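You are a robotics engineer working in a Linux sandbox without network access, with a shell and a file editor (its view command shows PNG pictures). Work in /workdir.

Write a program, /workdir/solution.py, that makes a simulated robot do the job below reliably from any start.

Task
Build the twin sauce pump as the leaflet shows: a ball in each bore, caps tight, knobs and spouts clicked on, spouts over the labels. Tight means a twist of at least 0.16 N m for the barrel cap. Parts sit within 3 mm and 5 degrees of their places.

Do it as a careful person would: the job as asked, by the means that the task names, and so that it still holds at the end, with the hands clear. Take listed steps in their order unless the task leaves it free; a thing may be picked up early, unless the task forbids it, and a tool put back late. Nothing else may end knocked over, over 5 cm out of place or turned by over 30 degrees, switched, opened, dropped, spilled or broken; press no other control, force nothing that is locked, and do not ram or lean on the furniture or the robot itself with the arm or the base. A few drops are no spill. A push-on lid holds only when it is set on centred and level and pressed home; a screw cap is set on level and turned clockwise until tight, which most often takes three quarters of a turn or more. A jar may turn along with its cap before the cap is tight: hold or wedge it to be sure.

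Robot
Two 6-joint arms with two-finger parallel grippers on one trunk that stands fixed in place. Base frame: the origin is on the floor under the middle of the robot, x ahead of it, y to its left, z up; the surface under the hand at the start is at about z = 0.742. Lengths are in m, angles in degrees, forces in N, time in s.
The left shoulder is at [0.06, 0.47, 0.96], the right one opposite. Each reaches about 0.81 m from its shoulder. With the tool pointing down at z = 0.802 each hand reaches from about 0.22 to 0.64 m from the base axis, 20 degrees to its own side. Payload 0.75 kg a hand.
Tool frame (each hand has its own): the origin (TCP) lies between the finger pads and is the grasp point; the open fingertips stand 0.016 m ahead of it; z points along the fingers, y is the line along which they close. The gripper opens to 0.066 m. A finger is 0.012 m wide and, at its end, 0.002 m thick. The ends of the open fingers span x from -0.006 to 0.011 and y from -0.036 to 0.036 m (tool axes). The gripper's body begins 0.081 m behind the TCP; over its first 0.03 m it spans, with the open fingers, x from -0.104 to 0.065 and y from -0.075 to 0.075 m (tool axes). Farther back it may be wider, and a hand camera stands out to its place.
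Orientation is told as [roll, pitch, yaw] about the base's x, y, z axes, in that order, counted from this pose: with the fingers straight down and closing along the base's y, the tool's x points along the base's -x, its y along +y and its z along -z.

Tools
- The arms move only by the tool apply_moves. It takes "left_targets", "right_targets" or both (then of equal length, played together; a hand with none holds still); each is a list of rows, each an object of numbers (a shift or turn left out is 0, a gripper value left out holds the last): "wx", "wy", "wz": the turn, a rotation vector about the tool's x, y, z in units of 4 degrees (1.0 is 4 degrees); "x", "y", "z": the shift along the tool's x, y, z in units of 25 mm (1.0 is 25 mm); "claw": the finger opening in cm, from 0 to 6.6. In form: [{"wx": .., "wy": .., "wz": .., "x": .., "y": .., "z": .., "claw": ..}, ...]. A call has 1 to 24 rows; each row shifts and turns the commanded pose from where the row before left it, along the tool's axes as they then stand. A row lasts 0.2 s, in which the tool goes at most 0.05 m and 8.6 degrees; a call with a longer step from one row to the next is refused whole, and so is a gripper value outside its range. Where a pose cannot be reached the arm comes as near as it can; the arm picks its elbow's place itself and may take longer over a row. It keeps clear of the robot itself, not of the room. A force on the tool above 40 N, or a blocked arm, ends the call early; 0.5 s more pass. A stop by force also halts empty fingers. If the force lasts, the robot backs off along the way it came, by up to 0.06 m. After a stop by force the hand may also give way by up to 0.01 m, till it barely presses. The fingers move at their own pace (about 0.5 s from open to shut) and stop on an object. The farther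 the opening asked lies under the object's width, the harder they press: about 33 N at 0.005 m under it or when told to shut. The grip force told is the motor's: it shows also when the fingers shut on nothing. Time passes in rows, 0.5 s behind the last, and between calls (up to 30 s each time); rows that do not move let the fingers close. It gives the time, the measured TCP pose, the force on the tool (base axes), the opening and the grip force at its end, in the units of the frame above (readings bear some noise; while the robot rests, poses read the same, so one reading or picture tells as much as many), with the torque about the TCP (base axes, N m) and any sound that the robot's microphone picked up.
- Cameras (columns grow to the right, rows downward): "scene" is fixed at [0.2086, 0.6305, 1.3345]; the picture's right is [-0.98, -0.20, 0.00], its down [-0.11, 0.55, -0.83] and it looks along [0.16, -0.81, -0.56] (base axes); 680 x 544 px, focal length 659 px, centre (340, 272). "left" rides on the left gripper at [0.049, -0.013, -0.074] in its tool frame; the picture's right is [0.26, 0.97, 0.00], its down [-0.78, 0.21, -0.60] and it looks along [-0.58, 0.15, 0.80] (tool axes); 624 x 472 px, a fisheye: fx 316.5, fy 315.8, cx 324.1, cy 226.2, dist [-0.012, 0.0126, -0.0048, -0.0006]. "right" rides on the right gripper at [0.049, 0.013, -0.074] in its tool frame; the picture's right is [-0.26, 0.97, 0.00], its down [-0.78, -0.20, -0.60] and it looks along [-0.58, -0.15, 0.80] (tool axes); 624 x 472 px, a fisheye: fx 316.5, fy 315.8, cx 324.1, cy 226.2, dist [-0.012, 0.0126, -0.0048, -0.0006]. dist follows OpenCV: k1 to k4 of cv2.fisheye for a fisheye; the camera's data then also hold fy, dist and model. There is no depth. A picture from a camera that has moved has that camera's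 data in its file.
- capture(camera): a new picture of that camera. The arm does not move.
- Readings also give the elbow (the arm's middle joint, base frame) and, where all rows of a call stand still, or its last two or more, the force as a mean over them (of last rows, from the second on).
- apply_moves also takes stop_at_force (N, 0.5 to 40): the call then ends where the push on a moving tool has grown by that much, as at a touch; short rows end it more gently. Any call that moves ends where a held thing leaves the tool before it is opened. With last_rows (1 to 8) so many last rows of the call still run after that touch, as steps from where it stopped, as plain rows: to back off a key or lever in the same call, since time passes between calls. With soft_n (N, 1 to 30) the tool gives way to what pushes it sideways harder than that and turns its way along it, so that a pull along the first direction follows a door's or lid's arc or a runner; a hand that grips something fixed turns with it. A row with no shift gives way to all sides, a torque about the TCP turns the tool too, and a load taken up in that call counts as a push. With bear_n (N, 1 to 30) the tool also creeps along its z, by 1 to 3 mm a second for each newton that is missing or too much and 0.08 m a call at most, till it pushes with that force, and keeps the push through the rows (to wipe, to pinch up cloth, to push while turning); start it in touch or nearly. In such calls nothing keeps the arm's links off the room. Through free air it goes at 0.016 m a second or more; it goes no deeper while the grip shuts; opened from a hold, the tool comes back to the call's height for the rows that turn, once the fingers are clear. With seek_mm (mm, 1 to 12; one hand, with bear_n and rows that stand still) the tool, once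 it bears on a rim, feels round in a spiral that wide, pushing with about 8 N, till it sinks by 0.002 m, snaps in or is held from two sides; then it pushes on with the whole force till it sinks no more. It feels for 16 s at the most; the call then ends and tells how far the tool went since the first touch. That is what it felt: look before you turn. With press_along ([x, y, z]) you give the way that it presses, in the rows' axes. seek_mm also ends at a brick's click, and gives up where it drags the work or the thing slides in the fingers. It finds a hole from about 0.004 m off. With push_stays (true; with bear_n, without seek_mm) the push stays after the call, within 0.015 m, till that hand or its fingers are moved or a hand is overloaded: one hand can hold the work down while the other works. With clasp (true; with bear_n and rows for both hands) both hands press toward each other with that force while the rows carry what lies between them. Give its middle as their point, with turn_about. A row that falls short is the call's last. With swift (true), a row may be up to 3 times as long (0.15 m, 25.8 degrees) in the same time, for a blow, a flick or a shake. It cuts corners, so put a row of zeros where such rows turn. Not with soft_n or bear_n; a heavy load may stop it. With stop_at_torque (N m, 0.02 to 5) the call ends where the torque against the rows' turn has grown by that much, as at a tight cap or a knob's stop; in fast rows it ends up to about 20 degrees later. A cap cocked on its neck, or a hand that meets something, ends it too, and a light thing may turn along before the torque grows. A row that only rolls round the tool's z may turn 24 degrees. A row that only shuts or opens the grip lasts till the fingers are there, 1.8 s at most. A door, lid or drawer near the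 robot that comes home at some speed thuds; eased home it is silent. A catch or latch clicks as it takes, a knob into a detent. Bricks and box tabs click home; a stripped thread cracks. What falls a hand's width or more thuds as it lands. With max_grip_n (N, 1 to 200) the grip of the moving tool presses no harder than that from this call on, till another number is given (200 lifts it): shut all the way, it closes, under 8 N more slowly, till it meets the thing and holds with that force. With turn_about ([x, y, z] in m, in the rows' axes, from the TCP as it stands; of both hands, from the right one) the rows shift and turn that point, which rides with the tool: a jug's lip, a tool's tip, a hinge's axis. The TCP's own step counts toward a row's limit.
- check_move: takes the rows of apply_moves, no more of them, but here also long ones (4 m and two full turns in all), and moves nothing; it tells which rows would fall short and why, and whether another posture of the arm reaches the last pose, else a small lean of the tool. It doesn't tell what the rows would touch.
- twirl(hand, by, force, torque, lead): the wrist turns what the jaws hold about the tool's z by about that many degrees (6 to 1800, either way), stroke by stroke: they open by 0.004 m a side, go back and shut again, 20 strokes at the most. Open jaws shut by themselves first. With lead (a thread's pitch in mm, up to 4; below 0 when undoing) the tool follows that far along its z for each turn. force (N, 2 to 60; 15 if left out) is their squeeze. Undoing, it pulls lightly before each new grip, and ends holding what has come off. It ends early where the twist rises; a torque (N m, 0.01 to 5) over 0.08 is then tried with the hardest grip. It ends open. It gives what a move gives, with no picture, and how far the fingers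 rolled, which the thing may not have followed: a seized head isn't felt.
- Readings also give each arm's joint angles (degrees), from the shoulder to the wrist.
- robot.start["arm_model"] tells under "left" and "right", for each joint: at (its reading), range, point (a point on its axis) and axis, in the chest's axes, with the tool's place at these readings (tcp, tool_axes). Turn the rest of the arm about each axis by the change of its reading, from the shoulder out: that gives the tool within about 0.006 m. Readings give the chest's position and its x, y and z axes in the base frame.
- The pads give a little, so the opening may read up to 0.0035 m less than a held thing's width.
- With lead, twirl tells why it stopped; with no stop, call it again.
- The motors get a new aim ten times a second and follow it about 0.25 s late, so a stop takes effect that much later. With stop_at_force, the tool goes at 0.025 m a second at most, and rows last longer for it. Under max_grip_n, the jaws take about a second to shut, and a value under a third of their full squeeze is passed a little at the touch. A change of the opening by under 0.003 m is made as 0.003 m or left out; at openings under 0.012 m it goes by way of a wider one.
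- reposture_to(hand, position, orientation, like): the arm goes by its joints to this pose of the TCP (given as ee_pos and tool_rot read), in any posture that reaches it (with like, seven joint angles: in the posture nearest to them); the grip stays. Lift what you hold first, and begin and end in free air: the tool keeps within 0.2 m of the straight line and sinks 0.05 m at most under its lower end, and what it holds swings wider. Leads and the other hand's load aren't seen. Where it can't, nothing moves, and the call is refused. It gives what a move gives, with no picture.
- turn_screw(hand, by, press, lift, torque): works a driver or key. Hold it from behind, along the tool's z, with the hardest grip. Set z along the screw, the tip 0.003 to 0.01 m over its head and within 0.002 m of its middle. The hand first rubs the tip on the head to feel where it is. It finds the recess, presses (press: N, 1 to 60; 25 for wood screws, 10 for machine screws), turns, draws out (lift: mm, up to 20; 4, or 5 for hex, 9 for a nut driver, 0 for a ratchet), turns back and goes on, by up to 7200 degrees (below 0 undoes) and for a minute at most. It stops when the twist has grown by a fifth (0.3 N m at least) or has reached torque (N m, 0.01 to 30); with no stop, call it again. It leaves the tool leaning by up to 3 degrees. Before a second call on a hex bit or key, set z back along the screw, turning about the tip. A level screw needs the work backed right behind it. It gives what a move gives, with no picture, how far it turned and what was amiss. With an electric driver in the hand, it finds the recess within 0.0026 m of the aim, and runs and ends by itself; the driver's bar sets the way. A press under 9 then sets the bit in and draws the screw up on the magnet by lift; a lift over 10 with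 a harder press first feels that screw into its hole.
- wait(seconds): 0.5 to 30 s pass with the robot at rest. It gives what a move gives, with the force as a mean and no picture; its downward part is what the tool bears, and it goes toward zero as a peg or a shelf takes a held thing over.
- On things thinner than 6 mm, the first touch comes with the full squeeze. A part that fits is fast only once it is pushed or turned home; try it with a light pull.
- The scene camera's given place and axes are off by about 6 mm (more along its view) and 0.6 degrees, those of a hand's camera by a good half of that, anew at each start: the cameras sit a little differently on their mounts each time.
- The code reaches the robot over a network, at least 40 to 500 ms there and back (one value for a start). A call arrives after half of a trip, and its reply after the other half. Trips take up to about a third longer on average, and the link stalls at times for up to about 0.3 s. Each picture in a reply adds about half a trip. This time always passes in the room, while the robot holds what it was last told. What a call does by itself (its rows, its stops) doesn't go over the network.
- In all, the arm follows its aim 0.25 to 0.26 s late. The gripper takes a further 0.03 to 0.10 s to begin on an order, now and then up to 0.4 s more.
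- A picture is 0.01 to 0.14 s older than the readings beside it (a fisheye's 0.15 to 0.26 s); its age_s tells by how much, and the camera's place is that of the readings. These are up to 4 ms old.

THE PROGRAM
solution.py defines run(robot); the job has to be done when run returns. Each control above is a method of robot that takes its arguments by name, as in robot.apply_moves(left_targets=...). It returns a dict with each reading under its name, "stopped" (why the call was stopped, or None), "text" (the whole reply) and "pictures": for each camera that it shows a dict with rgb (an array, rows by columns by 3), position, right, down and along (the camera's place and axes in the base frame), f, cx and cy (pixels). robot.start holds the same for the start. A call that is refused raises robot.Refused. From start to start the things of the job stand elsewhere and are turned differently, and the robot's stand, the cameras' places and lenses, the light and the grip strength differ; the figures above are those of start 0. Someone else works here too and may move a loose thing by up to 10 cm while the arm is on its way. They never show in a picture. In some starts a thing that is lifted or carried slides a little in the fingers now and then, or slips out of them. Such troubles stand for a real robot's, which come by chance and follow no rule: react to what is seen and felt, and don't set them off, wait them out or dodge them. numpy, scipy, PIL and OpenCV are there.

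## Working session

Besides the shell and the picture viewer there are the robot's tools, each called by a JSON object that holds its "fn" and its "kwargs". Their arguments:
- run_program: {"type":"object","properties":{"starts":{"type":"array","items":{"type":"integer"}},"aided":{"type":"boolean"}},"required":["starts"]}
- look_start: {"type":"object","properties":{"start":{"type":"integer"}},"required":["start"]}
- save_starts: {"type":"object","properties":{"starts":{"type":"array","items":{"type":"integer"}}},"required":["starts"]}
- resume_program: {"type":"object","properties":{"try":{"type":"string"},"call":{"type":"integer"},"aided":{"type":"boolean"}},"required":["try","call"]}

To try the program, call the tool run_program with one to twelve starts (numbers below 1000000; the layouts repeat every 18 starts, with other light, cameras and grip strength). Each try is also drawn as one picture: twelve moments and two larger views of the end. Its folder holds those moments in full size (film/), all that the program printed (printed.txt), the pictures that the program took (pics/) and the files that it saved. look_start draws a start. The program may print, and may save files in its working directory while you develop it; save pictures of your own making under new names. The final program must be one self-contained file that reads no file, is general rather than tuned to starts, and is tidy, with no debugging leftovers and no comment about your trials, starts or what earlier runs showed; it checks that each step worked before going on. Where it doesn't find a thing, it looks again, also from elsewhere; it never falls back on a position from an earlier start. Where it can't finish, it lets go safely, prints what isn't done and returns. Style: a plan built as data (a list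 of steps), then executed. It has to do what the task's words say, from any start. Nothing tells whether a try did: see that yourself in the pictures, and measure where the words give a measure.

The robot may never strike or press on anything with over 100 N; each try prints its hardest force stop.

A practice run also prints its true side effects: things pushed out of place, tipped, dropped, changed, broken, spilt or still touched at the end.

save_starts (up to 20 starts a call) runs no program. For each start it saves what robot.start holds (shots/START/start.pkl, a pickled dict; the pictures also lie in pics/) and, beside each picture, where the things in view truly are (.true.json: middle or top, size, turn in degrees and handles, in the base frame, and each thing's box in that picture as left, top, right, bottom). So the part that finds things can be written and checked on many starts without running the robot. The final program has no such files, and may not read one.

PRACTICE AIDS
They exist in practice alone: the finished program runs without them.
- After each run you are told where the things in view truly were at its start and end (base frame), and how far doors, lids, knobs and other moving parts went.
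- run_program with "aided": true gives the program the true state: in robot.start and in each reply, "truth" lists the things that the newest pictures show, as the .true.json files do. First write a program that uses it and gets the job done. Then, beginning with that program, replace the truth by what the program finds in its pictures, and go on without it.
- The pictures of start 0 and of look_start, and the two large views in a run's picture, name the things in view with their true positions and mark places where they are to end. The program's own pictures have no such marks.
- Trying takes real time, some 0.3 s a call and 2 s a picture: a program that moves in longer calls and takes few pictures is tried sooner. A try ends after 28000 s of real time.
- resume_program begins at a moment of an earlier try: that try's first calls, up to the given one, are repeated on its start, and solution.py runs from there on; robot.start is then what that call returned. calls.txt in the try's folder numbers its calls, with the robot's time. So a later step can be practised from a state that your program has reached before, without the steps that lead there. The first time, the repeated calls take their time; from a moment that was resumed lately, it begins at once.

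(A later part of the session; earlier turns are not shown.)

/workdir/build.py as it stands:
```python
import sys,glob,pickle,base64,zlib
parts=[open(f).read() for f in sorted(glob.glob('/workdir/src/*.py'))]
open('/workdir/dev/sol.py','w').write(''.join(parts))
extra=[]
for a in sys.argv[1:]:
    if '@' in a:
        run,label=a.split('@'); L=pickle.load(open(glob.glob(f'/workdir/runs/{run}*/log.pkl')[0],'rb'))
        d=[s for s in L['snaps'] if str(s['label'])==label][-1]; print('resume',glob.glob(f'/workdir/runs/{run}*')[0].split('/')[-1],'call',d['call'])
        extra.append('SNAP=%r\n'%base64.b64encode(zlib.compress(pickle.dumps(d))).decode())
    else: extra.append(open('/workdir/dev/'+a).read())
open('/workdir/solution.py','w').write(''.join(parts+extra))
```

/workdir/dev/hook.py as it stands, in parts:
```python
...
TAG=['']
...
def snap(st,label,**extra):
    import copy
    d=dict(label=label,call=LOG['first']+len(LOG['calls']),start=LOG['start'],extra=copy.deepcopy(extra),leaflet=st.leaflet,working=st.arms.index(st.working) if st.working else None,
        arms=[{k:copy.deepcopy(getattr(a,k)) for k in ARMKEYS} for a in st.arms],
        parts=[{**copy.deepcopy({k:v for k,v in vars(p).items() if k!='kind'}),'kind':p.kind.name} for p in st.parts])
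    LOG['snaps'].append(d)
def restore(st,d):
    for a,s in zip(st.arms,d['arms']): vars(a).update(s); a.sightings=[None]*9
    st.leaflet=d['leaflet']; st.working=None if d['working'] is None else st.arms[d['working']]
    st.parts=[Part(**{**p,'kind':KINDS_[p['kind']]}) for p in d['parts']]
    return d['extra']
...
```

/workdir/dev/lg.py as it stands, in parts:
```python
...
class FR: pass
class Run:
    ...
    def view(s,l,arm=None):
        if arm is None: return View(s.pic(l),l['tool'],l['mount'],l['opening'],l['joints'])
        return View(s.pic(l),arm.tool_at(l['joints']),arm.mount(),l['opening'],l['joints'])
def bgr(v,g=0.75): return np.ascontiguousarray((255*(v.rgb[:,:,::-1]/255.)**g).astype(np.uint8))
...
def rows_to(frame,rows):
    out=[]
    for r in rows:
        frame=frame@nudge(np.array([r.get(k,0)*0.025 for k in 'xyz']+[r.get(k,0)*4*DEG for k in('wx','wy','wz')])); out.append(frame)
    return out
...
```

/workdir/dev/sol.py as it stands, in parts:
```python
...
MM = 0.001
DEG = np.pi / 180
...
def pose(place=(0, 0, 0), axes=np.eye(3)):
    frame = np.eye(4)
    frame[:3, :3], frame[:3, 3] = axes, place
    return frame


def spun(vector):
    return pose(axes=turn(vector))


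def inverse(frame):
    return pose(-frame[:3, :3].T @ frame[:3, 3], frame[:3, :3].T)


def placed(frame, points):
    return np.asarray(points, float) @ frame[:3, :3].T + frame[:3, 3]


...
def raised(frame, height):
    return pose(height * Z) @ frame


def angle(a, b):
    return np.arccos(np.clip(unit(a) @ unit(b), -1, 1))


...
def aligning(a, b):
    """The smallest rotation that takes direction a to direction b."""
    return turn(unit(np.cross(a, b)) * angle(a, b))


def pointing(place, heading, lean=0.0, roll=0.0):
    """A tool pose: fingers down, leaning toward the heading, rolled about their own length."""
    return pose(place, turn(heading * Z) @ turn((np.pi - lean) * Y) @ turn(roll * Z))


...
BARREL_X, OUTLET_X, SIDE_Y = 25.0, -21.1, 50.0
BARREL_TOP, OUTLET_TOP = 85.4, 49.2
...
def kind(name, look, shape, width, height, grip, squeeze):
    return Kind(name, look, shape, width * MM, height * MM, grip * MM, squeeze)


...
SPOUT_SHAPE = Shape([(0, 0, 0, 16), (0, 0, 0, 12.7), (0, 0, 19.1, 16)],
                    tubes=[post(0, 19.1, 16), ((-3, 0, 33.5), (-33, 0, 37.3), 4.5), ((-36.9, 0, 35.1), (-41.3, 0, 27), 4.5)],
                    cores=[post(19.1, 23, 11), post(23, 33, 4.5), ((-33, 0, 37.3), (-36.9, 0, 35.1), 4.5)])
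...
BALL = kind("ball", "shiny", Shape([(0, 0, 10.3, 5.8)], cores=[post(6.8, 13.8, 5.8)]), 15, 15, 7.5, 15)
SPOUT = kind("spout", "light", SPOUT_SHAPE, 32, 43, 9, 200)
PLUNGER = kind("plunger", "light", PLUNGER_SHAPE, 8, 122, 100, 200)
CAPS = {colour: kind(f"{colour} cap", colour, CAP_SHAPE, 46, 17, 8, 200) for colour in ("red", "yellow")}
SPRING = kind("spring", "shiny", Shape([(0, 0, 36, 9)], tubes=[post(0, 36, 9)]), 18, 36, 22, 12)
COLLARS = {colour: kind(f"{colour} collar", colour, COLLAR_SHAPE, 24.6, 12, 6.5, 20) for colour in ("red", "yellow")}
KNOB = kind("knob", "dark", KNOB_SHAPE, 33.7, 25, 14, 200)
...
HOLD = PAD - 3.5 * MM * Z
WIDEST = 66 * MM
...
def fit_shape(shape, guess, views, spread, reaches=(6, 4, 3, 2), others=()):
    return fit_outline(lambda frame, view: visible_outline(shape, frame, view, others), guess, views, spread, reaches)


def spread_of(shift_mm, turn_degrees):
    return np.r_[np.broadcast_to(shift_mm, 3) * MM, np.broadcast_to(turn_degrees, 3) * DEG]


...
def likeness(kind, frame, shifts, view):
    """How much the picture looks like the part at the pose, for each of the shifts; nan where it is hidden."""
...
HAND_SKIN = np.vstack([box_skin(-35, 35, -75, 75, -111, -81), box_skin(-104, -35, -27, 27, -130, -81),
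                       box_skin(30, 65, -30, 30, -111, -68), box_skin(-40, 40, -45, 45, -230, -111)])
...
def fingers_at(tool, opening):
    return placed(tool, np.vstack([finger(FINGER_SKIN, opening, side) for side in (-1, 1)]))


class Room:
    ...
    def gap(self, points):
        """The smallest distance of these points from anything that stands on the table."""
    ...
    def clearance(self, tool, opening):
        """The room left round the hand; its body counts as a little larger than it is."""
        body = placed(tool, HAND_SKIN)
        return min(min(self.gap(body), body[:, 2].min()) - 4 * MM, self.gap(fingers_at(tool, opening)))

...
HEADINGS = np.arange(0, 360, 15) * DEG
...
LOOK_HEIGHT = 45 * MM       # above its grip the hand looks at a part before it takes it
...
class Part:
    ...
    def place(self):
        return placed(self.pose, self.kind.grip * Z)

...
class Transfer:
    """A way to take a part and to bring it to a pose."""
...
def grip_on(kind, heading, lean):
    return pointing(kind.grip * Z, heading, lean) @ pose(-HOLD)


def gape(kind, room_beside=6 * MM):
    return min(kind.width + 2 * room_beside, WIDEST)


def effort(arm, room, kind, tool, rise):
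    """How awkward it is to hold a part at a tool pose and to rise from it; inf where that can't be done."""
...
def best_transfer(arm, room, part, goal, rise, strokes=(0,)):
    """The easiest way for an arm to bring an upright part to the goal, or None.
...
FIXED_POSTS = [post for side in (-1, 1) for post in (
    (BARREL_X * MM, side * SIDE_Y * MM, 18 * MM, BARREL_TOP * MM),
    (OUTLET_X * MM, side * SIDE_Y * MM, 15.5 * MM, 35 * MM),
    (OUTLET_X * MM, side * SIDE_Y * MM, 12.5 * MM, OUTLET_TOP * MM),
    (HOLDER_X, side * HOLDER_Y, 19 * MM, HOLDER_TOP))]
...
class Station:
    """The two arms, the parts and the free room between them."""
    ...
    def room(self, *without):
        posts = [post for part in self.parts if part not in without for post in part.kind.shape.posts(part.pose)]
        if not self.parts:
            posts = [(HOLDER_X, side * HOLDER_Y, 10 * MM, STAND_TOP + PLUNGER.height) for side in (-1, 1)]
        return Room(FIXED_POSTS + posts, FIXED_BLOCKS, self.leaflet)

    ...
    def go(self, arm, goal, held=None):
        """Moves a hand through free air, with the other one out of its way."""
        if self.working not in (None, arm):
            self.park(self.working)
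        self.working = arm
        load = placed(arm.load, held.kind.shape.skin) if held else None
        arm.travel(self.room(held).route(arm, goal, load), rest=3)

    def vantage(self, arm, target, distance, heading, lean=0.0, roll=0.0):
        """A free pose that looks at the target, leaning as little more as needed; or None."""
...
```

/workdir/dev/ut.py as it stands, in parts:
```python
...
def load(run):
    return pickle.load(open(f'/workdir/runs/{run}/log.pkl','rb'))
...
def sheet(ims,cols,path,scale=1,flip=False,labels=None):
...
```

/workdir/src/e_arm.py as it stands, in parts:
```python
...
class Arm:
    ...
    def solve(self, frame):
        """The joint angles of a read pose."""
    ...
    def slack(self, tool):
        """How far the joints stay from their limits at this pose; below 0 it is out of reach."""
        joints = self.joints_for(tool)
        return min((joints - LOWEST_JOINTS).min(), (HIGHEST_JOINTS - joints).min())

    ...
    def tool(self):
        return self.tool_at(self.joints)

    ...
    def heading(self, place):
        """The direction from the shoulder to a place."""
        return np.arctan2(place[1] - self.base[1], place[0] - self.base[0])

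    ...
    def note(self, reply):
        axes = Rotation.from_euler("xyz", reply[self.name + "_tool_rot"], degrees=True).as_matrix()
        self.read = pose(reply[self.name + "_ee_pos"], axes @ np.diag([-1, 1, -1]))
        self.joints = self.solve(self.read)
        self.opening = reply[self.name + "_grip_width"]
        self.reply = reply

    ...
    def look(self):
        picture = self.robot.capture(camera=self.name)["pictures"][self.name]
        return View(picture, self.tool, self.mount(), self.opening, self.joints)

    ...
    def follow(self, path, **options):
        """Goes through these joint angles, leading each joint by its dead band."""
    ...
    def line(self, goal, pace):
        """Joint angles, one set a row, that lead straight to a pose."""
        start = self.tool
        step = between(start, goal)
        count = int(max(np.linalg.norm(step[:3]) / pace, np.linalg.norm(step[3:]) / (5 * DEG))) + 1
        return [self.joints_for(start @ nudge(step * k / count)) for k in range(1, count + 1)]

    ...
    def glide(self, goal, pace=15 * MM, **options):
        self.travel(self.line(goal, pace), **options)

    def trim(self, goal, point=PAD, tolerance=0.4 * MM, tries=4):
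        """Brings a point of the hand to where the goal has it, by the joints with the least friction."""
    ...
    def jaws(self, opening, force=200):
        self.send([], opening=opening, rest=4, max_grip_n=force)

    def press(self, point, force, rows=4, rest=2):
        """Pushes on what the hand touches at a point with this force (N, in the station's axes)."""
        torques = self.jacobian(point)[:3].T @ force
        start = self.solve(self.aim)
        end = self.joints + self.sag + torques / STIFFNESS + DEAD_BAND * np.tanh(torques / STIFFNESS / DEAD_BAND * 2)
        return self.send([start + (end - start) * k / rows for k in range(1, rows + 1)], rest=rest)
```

```bash
cd /workdir && cat > dev/x4.py <<'E'

def extra_text(arm):
    keep=[l for l in arm.reply['text'].split('\n') if not l.startswith(('time_s','left_','right_','chest','left joints','right joints'))]
    return ' | '.join(keep)
def say(arm,what,point=None):
    p=placed(arm.tool,HOLD) if arm.load is None else (arm.tool@arm.load)[:3,3]
    print(' ',what,p/MM,'w%.1f g%.0f'%(arm.opening/MM,arm.reply[arm.name+'_grasp_force']),'lag',arm.lag/DEG,extra_text(arm))
def truth_near(robot,O,name,p):
    T=[t for t in robot.truth or [] if name.split()[-1] in t['name'] and ('knob' in name)==('knob' in t['name'])]
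    if not T: return None
    t=min(T,key=lambda t:np.linalg.norm(np.array(t['centre'])-O-p)); return '%s z%s tilt %s yaw %s'%((np.array(t['centre'])-O)/MM,(np.array(t['foot_top_z'])-0.742)/MM,t['tilt'],t['yaw'])
def shot(arm,tag): TAG[0]=tag; return arm.look()
def take(st,t):
    arm,part=t.arm,t.part; k=part.kind; tool=part.pose@t.grip
    arm.jaws(gape(k)); st.go(arm,raised(tool,LOOK_HEIGHT)); shot(arm,'over '+k.name)
    arm.glide(raised(tool,14*MM),8*MM); arm.trim(raised(tool,14*MM)); arm.glide(raised(arm.tool,tool[2,3]-arm.tool[2,3]),4*MM); arm.trim(tool)
    e=(placed(arm.tool,HOLD)-placed(tool,HOLD))/MM
    arm.jaws(0,k.squeeze); arm.load=inverse(t.grip); print(k.name,arm.name,'lean %.0f'%(angle(tool[:3,2],-Z)/DEG),'miss',e); say(arm,'shut')
    arm.glide(raised(arm.tool,LOOK_HEIGHT),8*MM); shot(arm,'held '+k.name)
def hover(st,t,z):
    arm=t.arm; goal=raised(t.goal,z-t.goal[2,3])@t.grip; point=arm.load[:3,3]
    st.go(arm,raised(goal,8*MM),t.part); arm.glide(goal,3*MM); arm.trim(goal,point); say(arm,'hover'); shot(arm,'hover '+t.part.kind.name)
def down(arm,d,pace=3*MM):
    arm.follow(arm.line(raised(arm.tool,-d),pace))
def sink(arm,lowest,step=4*MM):
    while True:
        z=(arm.tool@arm.load)[2,3]
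        if z<lowest: return
        down(arm,step,2*MM)
        if z-(arm.tool@arm.load)[2,3]<step*0.4: say(arm,'touch'); return
def release(st,t,rise=30*MM,more=10*MM):
    arm=t.arm; t.part.pose=arm.tool@arm.load
    arm.jaws(t.part.kind.width+more); arm.load=None; say(arm,'open')
    arm.glide(raised(arm.tool,rise),8*MM); shot(arm,'left '+t.part.kind.name); print('  truth',truth_near(arm.robot,ORIGIN[0],t.part.kind.name,t.part.place))
def choose(st,kind,goal,rise,**kw):
    ts=[best_transfer(a,st.room(p),p,goal,rise,**kw) for p in st.parts if p.kind is kind and not p.built for a in st.arms]
    return min([t for t in ts if t],key=lambda t:t.cost)
def peer(st,arm,target,tag,dist=0.13):
    g=st.vantage(arm,target,dist,arm.heading(target),5*DEG)
    if g is not None: st.go(arm,g); shot(arm,tag)
ORIGIN=[None]
def ball(st,x,y,top):
    goal=pose(np.array([x,y,top-2.5])*MM); t=choose(st,BALL,goal,25*MM); take(st,t); hover(st,t,goal[2,3]+6*MM); down(t.arm,6*MM); release(st,t,more=6*MM); st.parts.remove(t.part)
def right_up(st,part):
    u=part.pose[:3,2]; best=None
    for a in st.arms:
        for lean in(50,45,40):
            head=np.arctan2(-u[1],-u[0]); tool=pointing(part.place,head,lean*DEG)@pose(-HOLD); grip=inverse(part.pose)@tool
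            c=effort(a,st.room(part),part.kind,tool,LOOK_HEIGHT)+(50-lean)/10
            for h in HEADINGS:
                t2=pointing(part.place*[1,1,0]+17*MM*Z,h,-42*DEG)@pose(-HOLD); c2=c+effort(a,st.room(part),part.kind,t2,LOOK_HEIGHT)
                if c2<(best.cost if best else np.inf): best=Transfer(c2,a,part,grip,t2@inverse(grip))
    t=best; arm=t.arm; take(st,t); low=placed(t.goal,SPOUT_SHAPE.skin)[:,2].min(); print('  tilt',angle(t.goal[:3,2],Z)/DEG,low/MM)
    hover(st,t,t.goal[2,3]-low+4*MM); down(arm,4*MM); say(arm,'down'); shot(arm,'down'); release(st,t,LOOK_HEIGHT,12*MM)
    F=part.pose; F=pose(F[:3,3]*[1,1,0],aligning(F[:3,2],Z)@F[:3,:3]); arm.jaws(WIDEST); peer(st,arm,F[:3,3]+15*MM*Z,'upright'); v=arm.look()
    sh=np.stack(np.meshgrid(*[np.arange(-20,21,2)*MM]*2,[0]),-1).reshape(-1,3); res=[]
    for yaw in np.arange(-30,31,10)*DEG:
        m=np.nan_to_num(likeness(SPOUT,F@spun(yaw*Z),sh,v)); res.append((m.max(),pose(sh[m.argmax()])@F@spun(yaw*Z)))
    m,F=max(res,key=lambda r:r[0]); f=fit_shape(SPOUT_SHAPE,F,[v],spread_of((3,3,0.3),(0.5,0.5,10))); print('  fit',m,f.match,f.pose[:3,3]/MM,np.arctan2(f.pose[1,0],f.pose[0,0])/DEG); part.pose=f.pose
def push(arm,forces):
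    for f in forces: arm.press(arm.tool@arm.load@[0,0,0,1]@np.eye(4)[:,:3],-f*Z); say(arm,'press %d'%f)
def spout(st,y):
    goal=pose(np.array([OUTLET_X,y,36])*MM); p=min([p for p in st.parts if p.kind is SPOUT and not p.built],key=lambda p:abs(p.place[1]-y*4*MM))
    right_up(st,p); t=min([t for t in[best_transfer(a,st.room(p),p,goal,25*MM) for a in st.arms] if t],key=lambda t:t.cost); take(st,t); hover(st,t,52*MM); sink(t.arm,20*MM,3*MM)
    push(t.arm,(4,8,12,16,20,24,28,0)); release(st,t,45*MM); p.built=True
def work(robot):
    st=Station(robot); ex=restore(st,robot.snap); ORIGIN[0]=ex['O']
    for y in(50,-50):
        ball(st,BARREL_X,y,BARREL_TOP); ball(st,OUTLET_X,y,OUTLET_TOP)
    snap(st,'balls',**ex)
    for y in(50,-50): spout(st,y); snap(st,'spout%d'%y,**ex)
E
python3 build.py hook.py x4.py 010_start0@ready && python3 -c "import solution"
```

```text
resume 010_start0 call 65
```

{"fn": "resume_program", "kwargs": {"try": "010_start0", "call": 65, "aided": true}}

```text
start 0: the program crashed; ended at 133 s after 0 calls; force stops 0; side effects: none; picture: runs/011_start0/film.png
truly, at the start (base frame, m): valve ball middle [0.321, 0.178, 0.749], turned -19.0 degrees; valve ball middle [0.617, -0.178, 0.749], turned 89.0 degrees; plunger middle [0.57, 0.155, 0.815], turned 90.0 degrees; return spring middle [0.398, 0.113, 0.76], turned 58.0 degrees; portion collar middle [0.298, -0.031, 0.748], turned 19.0 degrees; valve ball middle [0.508, 0.088, 0.749], turned 154.0 degrees; valve ball middle [0.343, -0.026, 0.749], turned 22.0 degrees; plunger middle [0.57, -0.335, 0.815], turned 90.0 degrees; return spring middle [0.609, -0.267, 0.76], turned 130.0 degrees; portion collar middle [0.47, -0.239, 0.748], turned 120.0 degrees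; barrel cap middle [0.561, -0.053, 0.75], turned 80.0 degrees; plunger knob middle [0.338, -0.14, 0.754], turned -64.0 degrees; spout middle [0.339, 0.094, 0.754], turned -85.0 degrees; barrel cap middle [0.415, -0.348, 0.75], turned -5.0 degrees; plunger knob middle [0.348, -0.232, 0.754], turned 13.0 degrees; spout middle [0.293, -0.215, 0.754], turned 5.0 degrees
truly, at the end (base frame, m): valve ball middle [0.321, 0.178, 0.749], turned -19.0 degrees; valve ball middle [0.617, -0.178, 0.749], turned 89.0 degrees; plunger middle [0.57, 0.155, 0.815], turned 90.0 degrees; return spring middle [0.398, 0.113, 0.76], turned 58.0 degrees; portion collar middle [0.298, -0.031, 0.748], turned 19.0 degrees; valve ball middle [0.508, 0.088, 0.749], turned 154.0 degrees; valve ball middle [0.343, -0.026, 0.749], turned 22.0 degrees; plunger middle [0.57, -0.335, 0.815], turned 90.0 degrees; return spring middle [0.609, -0.267, 0.76], turned 130.0 degrees; portion collar middle [0.47, -0.239, 0.748], turned 120.0 degrees; barrel cap middle [0.561, -0.053, 0.75], turned 80.0 degrees; plunger knob middle [0.338, -0.14, 0.754], turned -64.0 degrees; spout middle [0.339, 0.094, 0.754], turned -85.0 degrees; barrel cap middle [0.415, -0.348, 0.75], turned -5.0 degrees; plunger knob middle [0.348, -0.232, 0.754], turned 13.0 degrees; spout middle [0.293, -0.215, 0.754], turned 5.0 degrees
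Traceback (most recent call last):
  File "solution.py", line 1072, in run
    try: work(robot)
         ~~~~^^^^^^^
  File "solution.py", line 1142, in work
    ball(st,BARREL_X,y,BARREL_TOP); ball(st,OUTLET_X,y,OUTLET_TOP)
    ~~~~^^^^^^^^^^^^^^^^^^^^^^^^^^
  File "solution.py", line 1116, in ball
    goal=pose(np.array([x,y,top-2.5])*MM); t=choose(st,BALL,goal,25*MM); take(st,t); hover(st,t,goal[2,3]+6*MM); down(t.arm,6*MM); release(st,t,more=6*MM); st.parts.remove(t.part)
                                             ~~~~~~^^^^^^^^^^^^^^^^^^^^
  File "solution.py", line 1110, in choose
    return min([t for t in ts if t],key=lambda t:t.cost)
ValueError: min() iterable argument is empty
```

```bash
cd /workdir/dev && cat >> lg.py <<'E'
KINDS_={k.name:k for k in [BALL,SPOUT,PLUNGER,SPRING,KNOB,*CAPS.values(),*COLLARS.values()]}
def station(R,label):
    d=[s for s in R.L['snaps'] if str(s['label'])==str(label)][-1]; r=FR(); r.start=d['start']; st=Station(r)
    for a,s in zip(st.arms,d['arms']): vars(a).update(s); a.sightings=[None]*9
    st.leaflet=d['leaflet']; st.parts=[Part(**{**p,'kind':KINDS_[p['kind']]}) for p in d['parts']]; return st
E
python3 - <<'E'
from lg import *
R=Run('010_start0'); st=station(R,'ready'); a=st.arms[0]; p=st.parts[0]; print(p.pose[:3,3]); room=st.room(p)
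for F in (p.pose,pose(np.array([BARREL_X,50,BARREL_TOP-2.5])*MM)):
    tool=F@grip_on(BALL,0,0); print(a.slack(tool)/DEG,room.clearance(tool,gape(BALL)),fingers_at(tool,BALL.width)[:,2].min(),room.gap(fingers_at(tool,0.027)),room.gap(placed(tool,HAND_SKIN)))
print(FIXED_POSTS[:2], post)
E
```

```text
[-0.13  0.27  0.  ]
24.780034450987312 0.01982673640599527 0.003999999999999998 0.01982673640599527 0.10300000000000001
-22.20443090107844 0.0015000000000000013 0.0869 0.0015000000000000013 0.1391215895870088
[(0.025, -0.05, 0.018000000000000002, 0.0854), (-0.0211, -0.05, 0.0155, 0.035)] <function post at 0x7faa10a4fce0>
```

```bash
cd /workdir && sed -i 's/top-2.5\]/top]/' dev/x4.py && python3 build.py hook.py x4.py 010_start0@ready && cd dev && python3 - <<'E'
from lg import *
for n in('010_start0','010_start5','010_start3'):
  R=Run(n); st=station(R,'ready'); t0=time.time()
  for y in(50,-50):
    for k,x,z,rise in((BALL,BARREL_X,BARREL_TOP,20),(BALL,OUTLET_X,OUTLET_TOP,20),(PLUNGER,BARREL_X,25,70),(CAPS['red' if y>0 else 'yellow'],BARREL_X,85,80),(SPRING,BARREL_X,90,70),(COLLARS['red' if y>0 else 'yellow'],BARREL_X,126,35),(KNOB,BARREL_X,140,25)):
        ts=[best_transfer(a,st.room(p),p,pose(np.array([x,y,z])*MM),rise*MM) for p in st.parts if p.kind is k for a in st.arms]
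        print(k.name,' '.join('%s%.1f/%d'%(t.arm.name[0],t.cost,round(angle(t.grip[:3,2],-Z)/DEG)) for t in ts if t),end='; ')
    print()
  print(time.time()-t0)
E
```

```text
resume 010_start0 call 65
ball l4.5/26 r10.0/40 r3.9/18 l4.2/26 l4.4/26 r2.4/10; ball l3.5/18 r10.1/40 r3.9/18 l3.3/18 l3.4/18 r2.0/0; plunger l2.3/33 r0.7/18; red cap r5.4/26; spring l2.3/26 r2.8/33 r2.7/18; red collar l1.9/26 r0.7/18; knob l2.8/33 r0.9/18 r1.0/18; 
ball l8.9/46 r10.1/40 r4.0/18 l9.3/46 l9.6/46 r1.8/0; ball l7.5/40 r10.1/40 r3.9/18 l7.8/40 l7.6/40 r1.8/0; plunger r0.0/0; yellow cap r0.0/0; spring r3.0/33 r2.3/0; yellow collar r0.1/0; knob r0.0/0 r0.0/0; 
7.191287517547607
ball l2.6/10 l2.4/10 l2.5/10 r9.2/46; ball l1.9/0 l1.9/0 l2.5/10 r7.6/40; plunger l0.3/10; red cap l2.7/26; spring l0.3/10; red collar ; knob l0.9/18 l0.3/10; 
ball l4.4/18 l4.4/26 l4.3/26 r4.6/26; ball l3.2/10 l3.1/10 l3.2/18 r3.5/18; plunger l1.8/26 r2.3/33; yellow cap l1.7/26 r2.7/33; spring l1.8/26 r2.6/33; yellow collar r2.6/33; knob l1.5/26 r2.6/33 l1.9/26 r2.7/33; 
7.009023666381836
ball l2.8/10 l1.9/0 r5.8/33; ball l2.9/10 l1.9/0 r6.1/33; plunger l0.1/0 r0.7/18; red cap l0.9/10 r3.6/26; spring l0.1/0 r2.3/26 r0.9/18; red collar l0.1/0 r0.7/18; knob l7.3/46 r1.0/18 l1.9/26 r1.0/18; 
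ball l2.9/10 l2.5/10 r6.1/33; ball l2.9/10 l2.4/0 r6.2/33; plunger l0.7/18 r0.0/0; yellow cap l0.9/18 r0.1/0; spring l1.0/18 r2.3/26 r0.1/0; yellow collar r0.1/0; knob l7.3/46 r0.1/0 l1.9/26 r0.1/0; 
5.490454196929932
```

{"fn": "resume_program", "kwargs": {"try": "010_start0", "call": 65, "aided": true}}

```text
start 0: the program crashed; ended at 380 s after 122 calls; force stops 0; side effects: sauce spout0 is still touched; picture: runs/012_start0/film.png
truly, at the start (base frame, m): valve ball middle [0.321, 0.178, 0.749], turned -19.0 degrees; valve ball middle [0.617, -0.178, 0.749], turned 89.0 degrees; plunger middle [0.57, 0.155, 0.815], turned 90.0 degrees; return spring middle [0.398, 0.113, 0.76], turned 58.0 degrees; portion collar middle [0.298, -0.031, 0.748], turned 19.0 degrees; valve ball middle [0.508, 0.088, 0.749], turned 154.0 degrees; valve ball middle [0.343, -0.026, 0.749], turned 22.0 degrees; plunger middle [0.57, -0.335, 0.815], turned 90.0 degrees; return spring middle [0.609, -0.267, 0.76], turned 130.0 degrees; portion collar middle [0.47, -0.239, 0.748], turned 120.0 degrees; barrel cap middle [0.561, -0.053, 0.75], turned 80.0 degrees; plunger knob middle [0.338, -0.14, 0.754], turned -64.0 degrees; spout middle [0.339, 0.094, 0.754], turned -85.0 degrees; barrel cap middle [0.415, -0.348, 0.75], turned -5.0 degrees; plunger knob middle [0.348, -0.232, 0.754], turned 13.0 degrees; spout middle [0.293, -0.215, 0.754], turned 5.0 degrees
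truly, at the end (base frame, m): plunger middle [0.57, 0.155, 0.815], turned 90.0 degrees; return spring middle [0.398, 0.113, 0.76], turned 58.0 degrees; plunger middle [0.57, -0.335, 0.815], turned 90.0 degrees; return spring middle [0.609, -0.267, 0.76], turned 130.0 degrees; portion collar middle [0.47, -0.239, 0.748], turned 120.0 degrees; barrel cap middle [0.561, -0.053, 0.75], turned 80.0 degrees; plunger knob middle [0.338, -0.14, 0.754], turned -64.0 degrees; spout middle [0.321, 0.114, 0.829], turned -141.0 degrees; barrel cap middle [0.415, -0.348, 0.75], turned -5.0 degrees; plunger knob middle [0.348, -0.232, 0.754], turned 13.0 degrees; spout middle [0.293, -0.215, 0.754], turned 5.0 degrees; twin pump body middle [0.45, -0.09, 0.785], turned -90.0 degrees
 w13.6 g13 lag [ 0.09 -0.81  0.22  0.02 -0.06 -0.06] 
  open [-23.63  51.37  55.12] w20.6 g0 lag [ 0.05  0.95  0.58  0.21 -0.31 -0.3 ] 
  truth [-21.  50.  19.] z[ 6. 31.] tilt 41 yaw 119.0
ball right lean 18 miss [-2.52 -0.61 -2.33]
  shut [164.03 -88.52  -2.23] w13.6 g12 lag [-0.07  0.61  0.57 -0.2  -0.32  0.2 ] 
  hover [ 25.8  -50.05  91.02] w13.6 g14 lag [ 0.06  0.66  0.38  0.31 -0.02 -0.21] 
  open [ 25.94 -49.93  93.62] w20.6 g0 lag [ 0.08  0.78  0.51 -0.01 -0.23  0.83] 
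  truth [ 25. -50.  19.] z[ 8. 29.] tilt 85 yaw 16.0
ball left lean 40 miss [-0.22  0.16  0.59]
  shut [-129.15  268.07    0.59] w13.6 g13 lag [-0.11  0.61 -0.27  0.11  0.02  0.11] 
  hover [-19.57 -50.95  57.82] w13.6 g13 lag [-0.15 -0.76 -0.27 -0.03  0.03 -0.09] 
  open [-21.49 -49.85  56.69] w20.6 g0 lag [-0.04  0.77 -0.06  0.24 -0.07 -0.13] 
  truth [-21. -50.  19.] z[ 6. 31.] tilt 44 yaw 86.0
spout right lean 50 miss [ 0.03 -1.57 -1.06]
  shut [-129.7   196.31   23.75] w30.7 g33 lag [ 0.01 -0.59  0.34  0.12 -0.1  -0.15] 
  tilt 37.66580701896233 0.22834586947722244
Traceback (most recent call last):
  File "solution.py", line 1072, in run
    try: work(robot)
         ~~~~^^^^^^^
  File "solution.py", line 1144, in work
    for y in(50,-50): spout(st,y); snap(st,'spout%d'%y,**ex)
                      ~~~~~^^^^^^
  File "solution.py", line 1137, in spout
    right_up(st,p); t=min([t for t in[best_transfer(a,st.room(p),p,goal,25*MM) for a in st.arms] if t],key=lambda t:t.cost); take(st,t); hover(st,t,52*MM); sink(t.arm,20*MM,3*MM)
    ~~~~~~~~^^^^^^
  File "solution.py", line 1127, in right_up
    hover(st,t,t.goal[2,3]-low+4*MM); down(arm,4*MM); say(arm,'down'); shot(arm,'down'); release(st,t,LOOK_HEIGHT,12*MM)
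    ~~~~~^^^^^^^^^^^^^^^^^^^^^^^^^^^
  File "solution.py", line 1095, in hover
    st.go(arm,raised(goal,8*MM),t.part); arm.glide(goal,3*MM); arm.trim(goal,point); say(arm,'hover'); shot(arm,'hover '+t.part.kind.name)
    ~~~~~^^^^^^^^^^^^^^^^^^^^^^^^^^^^^^
  File "solution.py", line 953, in go
    arm.travel(self.room(held).route(arm, goal, load), rest=3)
    ~~~~~~~~~~^^^^^^^^^^^^^^^^^^^^^^^^^^^^^^^^^^^^^^^^^^^^^^^^
  File "solution.py", line 710, in travel
    raise Trouble(f"the {self.name} arm was stopped")
<run_path>.Trouble: the right arm was stopped
```

```bash
cd /workdir && head -12 runs/012_start0/printed.txt | cut -c1-220; cd dev; python3 - <<'E'
from lg import *
R=Run('012_start0'); print(R.calls[-1][2]['text'][-900:]); print(R.calls[-1][2]['stopped'])
a=R.arm('right'); a.note(R.calls[-1][2]); print(a.joints/DEG)
ut.sheet([bgr(R.view(l))[60:400,130:520] for l in R.looks],6,'../tmp/a.png',scale=0.68,flip=True,labels=[l['tag'] for l in R.looks])
E
```

```text
ball right lean 10 miss [ 0.61 -0.07 -0.86]
  shut [-107.34   63.07   -1.18] w13.6 g13 lag [ 0.1   0.67  0.18  0.02 -0.09 -0.18] 
  hover [25.57 52.   94.38] w13.6 g13 lag [-0.11 -0.69 -0.27  0.    0.04  0.06] 
  open [23.99 49.75 91.13] w20.6 g0 lag [-0.08  0.62 -0.28  0.12  0.12  0.16] 
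  truth [25. 50. 19.] z[ 8. 29.] tilt 158 yaw 137.0
ball left lean 18 miss [ 0.38 -0.04  0.17]
  shut [ 58.36 177.45  -0.23] w13.6 g13 lag [ 0.04  0.71 -0.5   0.08  0.63  0.12] 
  hover [-23.9   52.18  50.13] w13.6 g13 lag [ 0.09 -0.81  0.22  0.02 -0.06 -0.06] 
  open [-23.63  51.37  55.12] w20.6 g0 lag [ 0.05  0.95  0.58  0.21 -0.31 -0.3 ] 
  truth [-21.  50.  19.] z[ 6. 31.] tilt 41 yaw 119.0
ball right lean 18 miss [-2.52 -0.61 -2.33]
  shut [164.03 -88.52  -2.23] w13.6 g12 lag [-0.07  0.61  0.57 -0.2  -0.32  0.2 ] 
.9
left_ee_pos: [0.2695, 0.421, 1.0277]
left_tool_rot: [-1.9, -1.7, 0.6]
left_ft_force: [1.2, -0.2, -0.7]
left_wrist_torque: [0.02, -0.06, 0.02]
left_grip_width: 0.0206
left_grasp_force: 0.1
left_joint angles: [11.9, -28.6, 0.0, 123.3, 1.5, 83.2, 12.2]
left_elbow: [-0.029, 0.4889, 1.252]
right_ee_pos: [0.3178, 0.0914, 0.8267]
right_tool_rot: [6.5, 41.8, -142.2]
right_ft_force: [-2.6, -4.6, 7.7]
right_wrist_torque: [-0.43, 0.78, -0.17]
right_grip_width: 0.0307
right_grasp_force: 33.0
right_joint angles: [74.4, 46.1, 0.0, 74.0, -50.0, 39.3, -106.8]
right_elbow: [0.1289, -0.222, 1.125]
right hand out of reach, approached as far as the arm can: row 24 (row 24: the arm would meet the robot's body; short by 0.019 m and 0.0 degrees)
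right joints allow a turn about the tool's z of: [0.0, -70.0]
chest position: [0.0001, -0.0, 0.9598]
chest axes: [[1.0, 0.0, 0.0], [0.0, 1.0, 0.0], [0.0, 0.0, 1.0]]
None
[  74.37   57.38   62.64  -49.89   39.41 -106.94]
```

View /workdir/tmp/a.png

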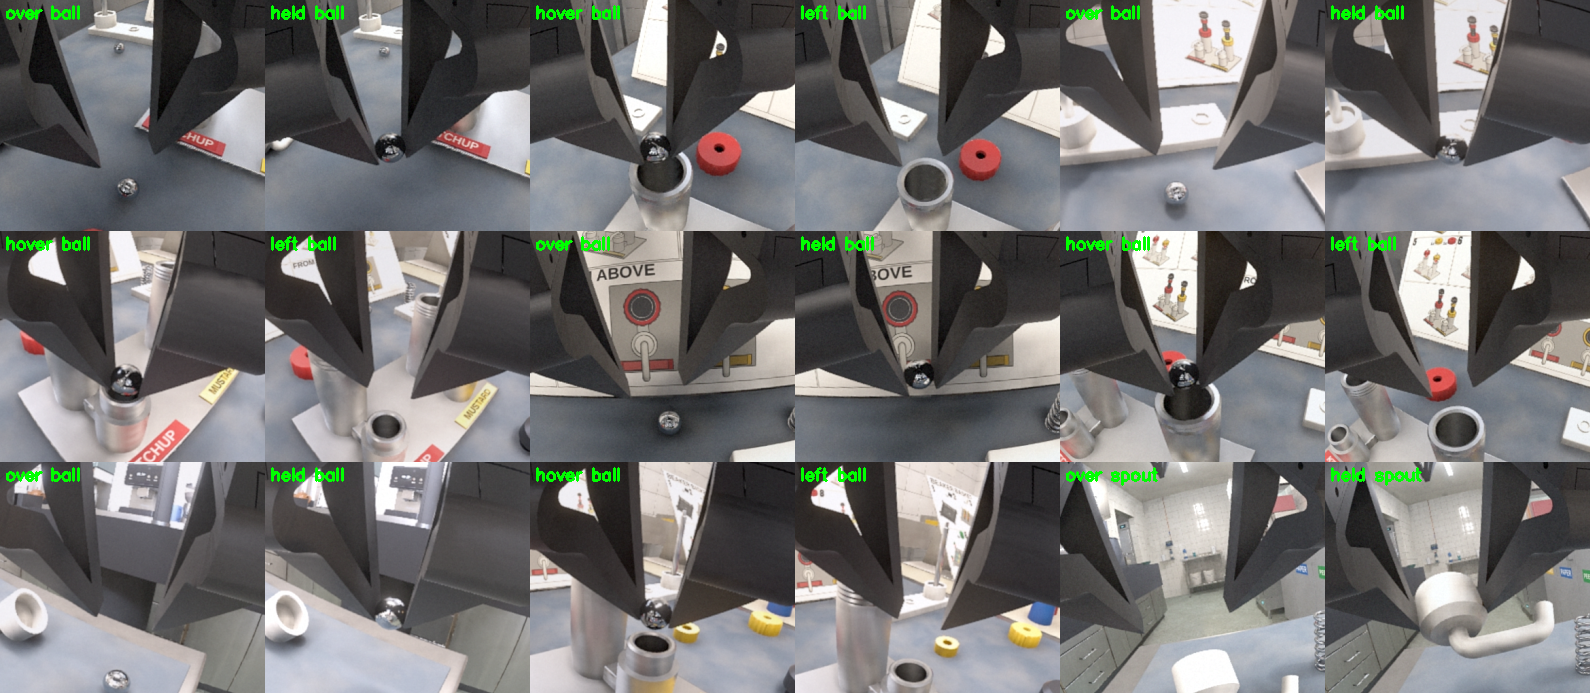

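```bash
cd /workdir/dev; python3 - <<'E'
from lg import *
R=Run('012_start0'); R0=Run('010_start0'); st=station(R0,'ready')
for a in st.arms[::-1]:
    aim=a.aim; prev=None
    for i,(n,kw,d) in enumerate(R.calls[:50]):
        if a.name+'_targets' in kw:
            fr=rows_to(aim,kw[a.name+'_targets']); aim=fr[-1]; q0=a.joints.copy(); a.note(d); c=a.solve(aim)
            print(i,a.name[0],len(fr),'dcmd',(c-(prev if prev is not None else c))/DEG,'dq',(a.joints-q0)/DEG,'lag',(c-a.joints)/DEG,(placed(a.tool,HOLD)/MM).round(1)); prev=c
E
```

```text
0 r 4 dcmd [0. 0. 0. 0. 0. 0.] dq [-0.11 -0.26  0.12  0.08  0.02 -0.12] lag [ 0.11  0.16  0.03 -0.48  0.02  0.08] [-191.7 -331.2  268.6]
1 r 21 dcmd [ 44.74  68.6  -44.18  -3.08 -33.06   1.07] dq [ 44.93  68.52 -44.18  -3.88 -32.47   1.63] lag [-0.07  0.24  0.02  0.32 -0.57 -0.47] [-106.3   63.6   48.3]
3 r 9 dcmd [-0.28  2.77  1.77  0.5  -4.05 -0.03] dq [-0.11  2.79  1.08  0.57 -4.08  0.07] lag [-0.24  0.22  0.71  0.24 -0.54 -0.57] [-107.9   63.4   19.2]
4 r 5 dcmd [-0.04 -1.57 -0.    0.03 -0.04  0.  ] dq [-0.14 -0.09  0.31  0.19 -0.15 -0.35] lag [-0.14 -1.26  0.4   0.08 -0.43 -0.22] [-107.9   61.9   18.6]
5 r 5 dcmd [ 0.21 -0.   -1.05 -0.22  0.22  0.09] dq [ 0.02  0.08 -1.06 -0.18  0.4  -0.09] lag [ 0.05 -1.34  0.41  0.03 -0.61 -0.04] [-104.8   66.2   23. ]
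6 r 5 dcmd [-0.   -0.    1.37  0.14 -0.38 -0.  ] dq [ 0.12 -0.2   1.5  -0.06 -0.89  0.41] lag [-0.06 -1.14  0.28  0.22 -0.1  -0.45] [-108.9   61.8   17.9]
7 r 5 dcmd [-0.2  -0.02 -1.36  0.    0.56 -0.14] dq [-0.08 -0.05 -0.74 -0.12  0.5  -0.13] lag [-0.19 -1.11 -0.34  0.34 -0.04 -0.45] [-106.2   63.9   21.8]
8 r 9 dcmd [ 0.    2.99  0.9  -0.27 -1.85  0.15] dq [-0.09  1.47  0.11 -0.04 -1.7  -0.36] lag [-0.09  0.42  0.45  0.11 -0.19  0.06] [-105.4   63.7    8.6]
9 r 5 dcmd [ 0.16 -0.04  0.    0.34  0.32  0.25] dq [ 0.02  0.14 -0.08  0.25  0.44  0.52] lag [ 0.04  0.23  0.53  0.2  -0.31 -0.21] [-107.    62.8    7.4]
10 r 5 dcmd [ 0.   -0.   -0.07 -0.19 -0.35 -0.07] dq [ 0.03 -0.01  0.09 -0.15 -0.16  0.04] lag [ 0.02  0.24  0.38  0.17 -0.5  -0.32] [-106.8   62.8    7.2]
11 r 5 dcmd [ 0.   -0.    0.    0.15 -0.22  0.01] dq [ 0.03  0.    0.08  0.31 -0.64 -0.37] lag [-0.01  0.24  0.3   0.01 -0.08  0.06] [-106.9   64.9    7.2]
12 r 5 dcmd [ 0.   -0.   -0.   -0.32  0.29  0.18] dq [-0.06  0.13 -0.18 -0.12  0.36 -0.28] lag [ 0.05  0.11  0.48 -0.18 -0.16  0.52] [-106.4   63.9    6.6]
13 r 4 dcmd [0. 0. 0. 0. 0. 0.] dq [ 0.08 -0.04  0.13 -0.13  0.13  0.26] lag [-0.02  0.15  0.35 -0.05 -0.29  0.26] [-107.3   63.1    6.3]
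14 r 11 dcmd [-0.02 -6.24 -1.21  0.3   5.65 -0.28] dq [-0.04 -4.91 -0.88  0.37  5.58 -0.11] lag [-0.   -1.19  0.02 -0.13 -0.23  0.09] [-106.5   64.2   52.9]
16 r 15 dcmd [-12.23  13.15 -32.6    2.64  21.22 -13.64] dq [-12.26  12.35 -33.74   2.68  22.17 -13.39] lag [ 0.02 -0.39  1.16 -0.17 -1.18 -0.16] [ 24.8  46.7 102.4]
17 r 7 dcmd [ 0.32 -1.43  1.07 -0.17 -1.77 -0.23] dq [ 0.21 -0.05  0.91 -0.06 -1.99 -0.51] lag [ 0.14 -1.77  1.31 -0.29 -0.96  0.12] [25.7 50.4 98.7]
18 r 5 dcmd [ 0.02  0.16 -0.08 -0.    0.38  0.13] dq [ 0.04 -0.19  0.41 -0.06  0.09  0.25] lag [ 0.12 -1.43  0.82 -0.23 -0.67  0.  ] [24.3 49.3 98.3]
19 r 5 dcmd [-0.01  0.    0.    0.12 -0.55 -0.04] dq [ 0.03  0.07 -0.44  0.1  -0.31  0.31] lag [ 0.08 -1.49  1.27 -0.2  -0.91 -0.35] [ 25.9  51.9 100.4]
20 r 5 dcmd [-0.15 -0.03  0.3  -0.12  0.34 -0.26] dq [ 0.01 -0.01  0.62 -0.21 -0.13 -0.12] lag [-0.08 -1.52  0.94 -0.11 -0.43 -0.49] [24.8 49.8 96.9]
21 r 5 dcmd [ 0.   -0.   -1.06  0.23  0.23 -0.18] dq [-0.02 -0.05 -0.82  0.34  0.47 -0.72] lag [-0.06 -1.47  0.7  -0.22 -0.67  0.06] [ 25.5  52.  101.9]
23 r 7 dcmd [ 0.03  1.69  1.26  0.   -1.   -0.14] dq [-0.02  0.29  1.42  0.11 -1.22 -0.33] lag [-0.01 -0.07  0.54 -0.33 -0.45  0.24] [23.6 50.2 91.4]
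24 r 4 dcmd [0. 0. 0. 0. 0. 0.] dq [ 0.02  0.09 -0.15 -0.22  0.14  0.08] lag [-0.03 -0.16  0.69 -0.11 -0.59  0.16] [24.  49.7 91.1]
25 r 9 dcmd [-0.   -2.7  -3.29 -0.06  4.49 -0.25] dq [-0.02 -0.61 -4.08  0.11  5.1  -0.17] lag [-0.01 -2.25  1.48 -0.27 -1.2   0.08] [ 24.2  50.2 118.1]
28 r 21 dcmd [-32.36 -78.09  79.38  -0.07   9.06  13.48] dq [-32.86 -80.14  80.74   0.39   7.67  13.19] lag [ 0.49 -0.19  0.12 -0.73  0.2   0.37] [-194.  -331.7  264.6]
49 r 4 dcmd [0. 0. 0. 0. 0. 0.] dq [ 0.07 -0.31  0.31 -0.08  0.11 -0.12] lag [ 0.42  0.12 -0.19 -0.65  0.09  0.49] [-195.9 -332.2  264.1]
27 l 4 dcmd [0. 0. 0. 0. 0. 0.] dq [-0.03 -0.39  0.24  0.    0.16 -0.03] lag [-0.64  0.51 -0.66  0.65  0.43 -0.72] [-187.9  512.8  266.5]
29 l 21 dcmd [-29.35  74.76 -54.5    5.52 -37.02  -1.79] dq [-29.97  75.42 -55.54   6.01 -36.03  -2.43] lag [-0.02 -0.15  0.38  0.17 -0.56 -0.09] [ 55.6 174.3  46.5]
31 l 9 dcmd [ 0.54  2.28  2.2  -0.09 -4.21 -0.1 ] dq [ 0.42  2.2   2.07  0.01 -4.62  0.15] lag [ 0.1  -0.06  0.52  0.08 -0.15 -0.34] [ 55.5 178.8  17. ]
32 l 5 dcmd [ 0.09 -1.6  -1.07 -0.    0.27 -0.07] dq [ 0.13 -0.09 -0.68 -0.3   0.51  0.01] lag [ 0.06 -1.58  0.13  0.37 -0.39 -0.41] [ 57.9 177.6  21.1]
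33 l 9 dcmd [-0.    3.07 -0.    0.2  -1.52 -0.09] dq [-0.01  1.5  -0.13  0.35 -1.42 -0.44] lag [ 0.07 -0.01  0.26  0.22 -0.48 -0.07] [ 58.6 177.5   8. ]
34 l 5 dcmd [-0.01 -0.   -0.   -0.12  0.38  0.12] dq [ 0.02  0.01  0.03 -0.04  0.07  0.33] lag [ 0.04 -0.01  0.23  0.14 -0.17 -0.28] [ 58.4 178.    7.7]
35 l 4 dcmd [0. 0. 0. 0. 0. 0.] dq [ 0.02 -0.03  0.2  -0.17 -0.41 -0.25] lag [ 0.03  0.02  0.04  0.31  0.24 -0.04] [ 58.4 177.5   7.3]
36 l 11 dcmd [ 0.01 -6.06 -0.42 -0.6   4.57  0.44] dq [ 0.01 -4.34 -0.7  -0.52  5.11  0.82] lag [ 0.02 -1.7   0.32  0.22 -0.3  -0.42] [ 58.5 177.1  50.3]
38 l 11 dcmd [-11.97   8.82 -18.5   -7.08  10.66  21.91] dq [-12.03   7.17 -18.13  -6.63  10.34  21.84] lag [ 0.08 -0.04 -0.05 -0.23  0.02 -0.34] [-21.6  49.6  70.9]
39 l 8 dcmd [ 0.29  0.72  1.02 -0.33 -0.94  0.06] dq [ 0.37  0.68  0.71 -0.46 -0.64 -0.2 ] lag [-0.    0.    0.26 -0.1  -0.28 -0.08] [-21.2  53.6  59.9]
40 l 5 dcmd [-0.3   0.06 -1.26 -0.   -0.03  0.19] dq [-0.1   0.18 -0.88 -0.02 -0.4   0.27] lag [-0.2  -0.11 -0.12 -0.09  0.09 -0.17] [-18.9  48.7  63.8]
41 l 5 dcmd [-0.06  0.    0.    0.13  0.71 -0.02] dq [-0.12 -0.05 -0.09  0.39  1.01 -0.25] lag [-0.14 -0.06 -0.03 -0.34 -0.22  0.06] [-20.9  51.   63.8]
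42 l 5 dcmd [ 0.18 -0.03  0.   -0.36 -0.24  0.14] dq [-0.02  0.09 -0.27 -0.32 -0.19  0.25] lag [ 0.05 -0.18  0.24 -0.38 -0.27 -0.05] [-20.8  48.9  64.7]
43 l 5 dcmd [ 0.   -1.43  1.21 -0.04 -0.47  0.  ] dq [ 0.03 -0.01  1.28 -0.32 -0.54 -0.03] lag [ 0.02 -1.6   0.17 -0.11 -0.2  -0.02] [-23.8  52.1  57.6]
45 l 8 dcmd [-0.01  2.    0.43 -0.02 -0.74  0.02] dq [ 0.01  0.2   0.17 -0.13 -0.55  0.3 ] lag [-0.01  0.21  0.43 -0.   -0.39 -0.29] [-23.6  51.6  55. ]
46 l 4 dcmd [0. 0. 0. 0. 0. 0.] dq [ 0.01  0.04 -0.1  -0.09  0.07 -0.04] lag [-0.02  0.16  0.53  0.08 -0.46 -0.26] [-23.6  51.4  55.1]
47 l 9 dcmd [ 0.   -3.86 -2.62 -0.03  4.22 -0.  ] dq [ 0.03 -2.02 -2.55  0.21  4.36 -0.22] lag [-0.04 -1.68  0.46 -0.16 -0.6  -0.03] [-22.   50.   88.2]
```

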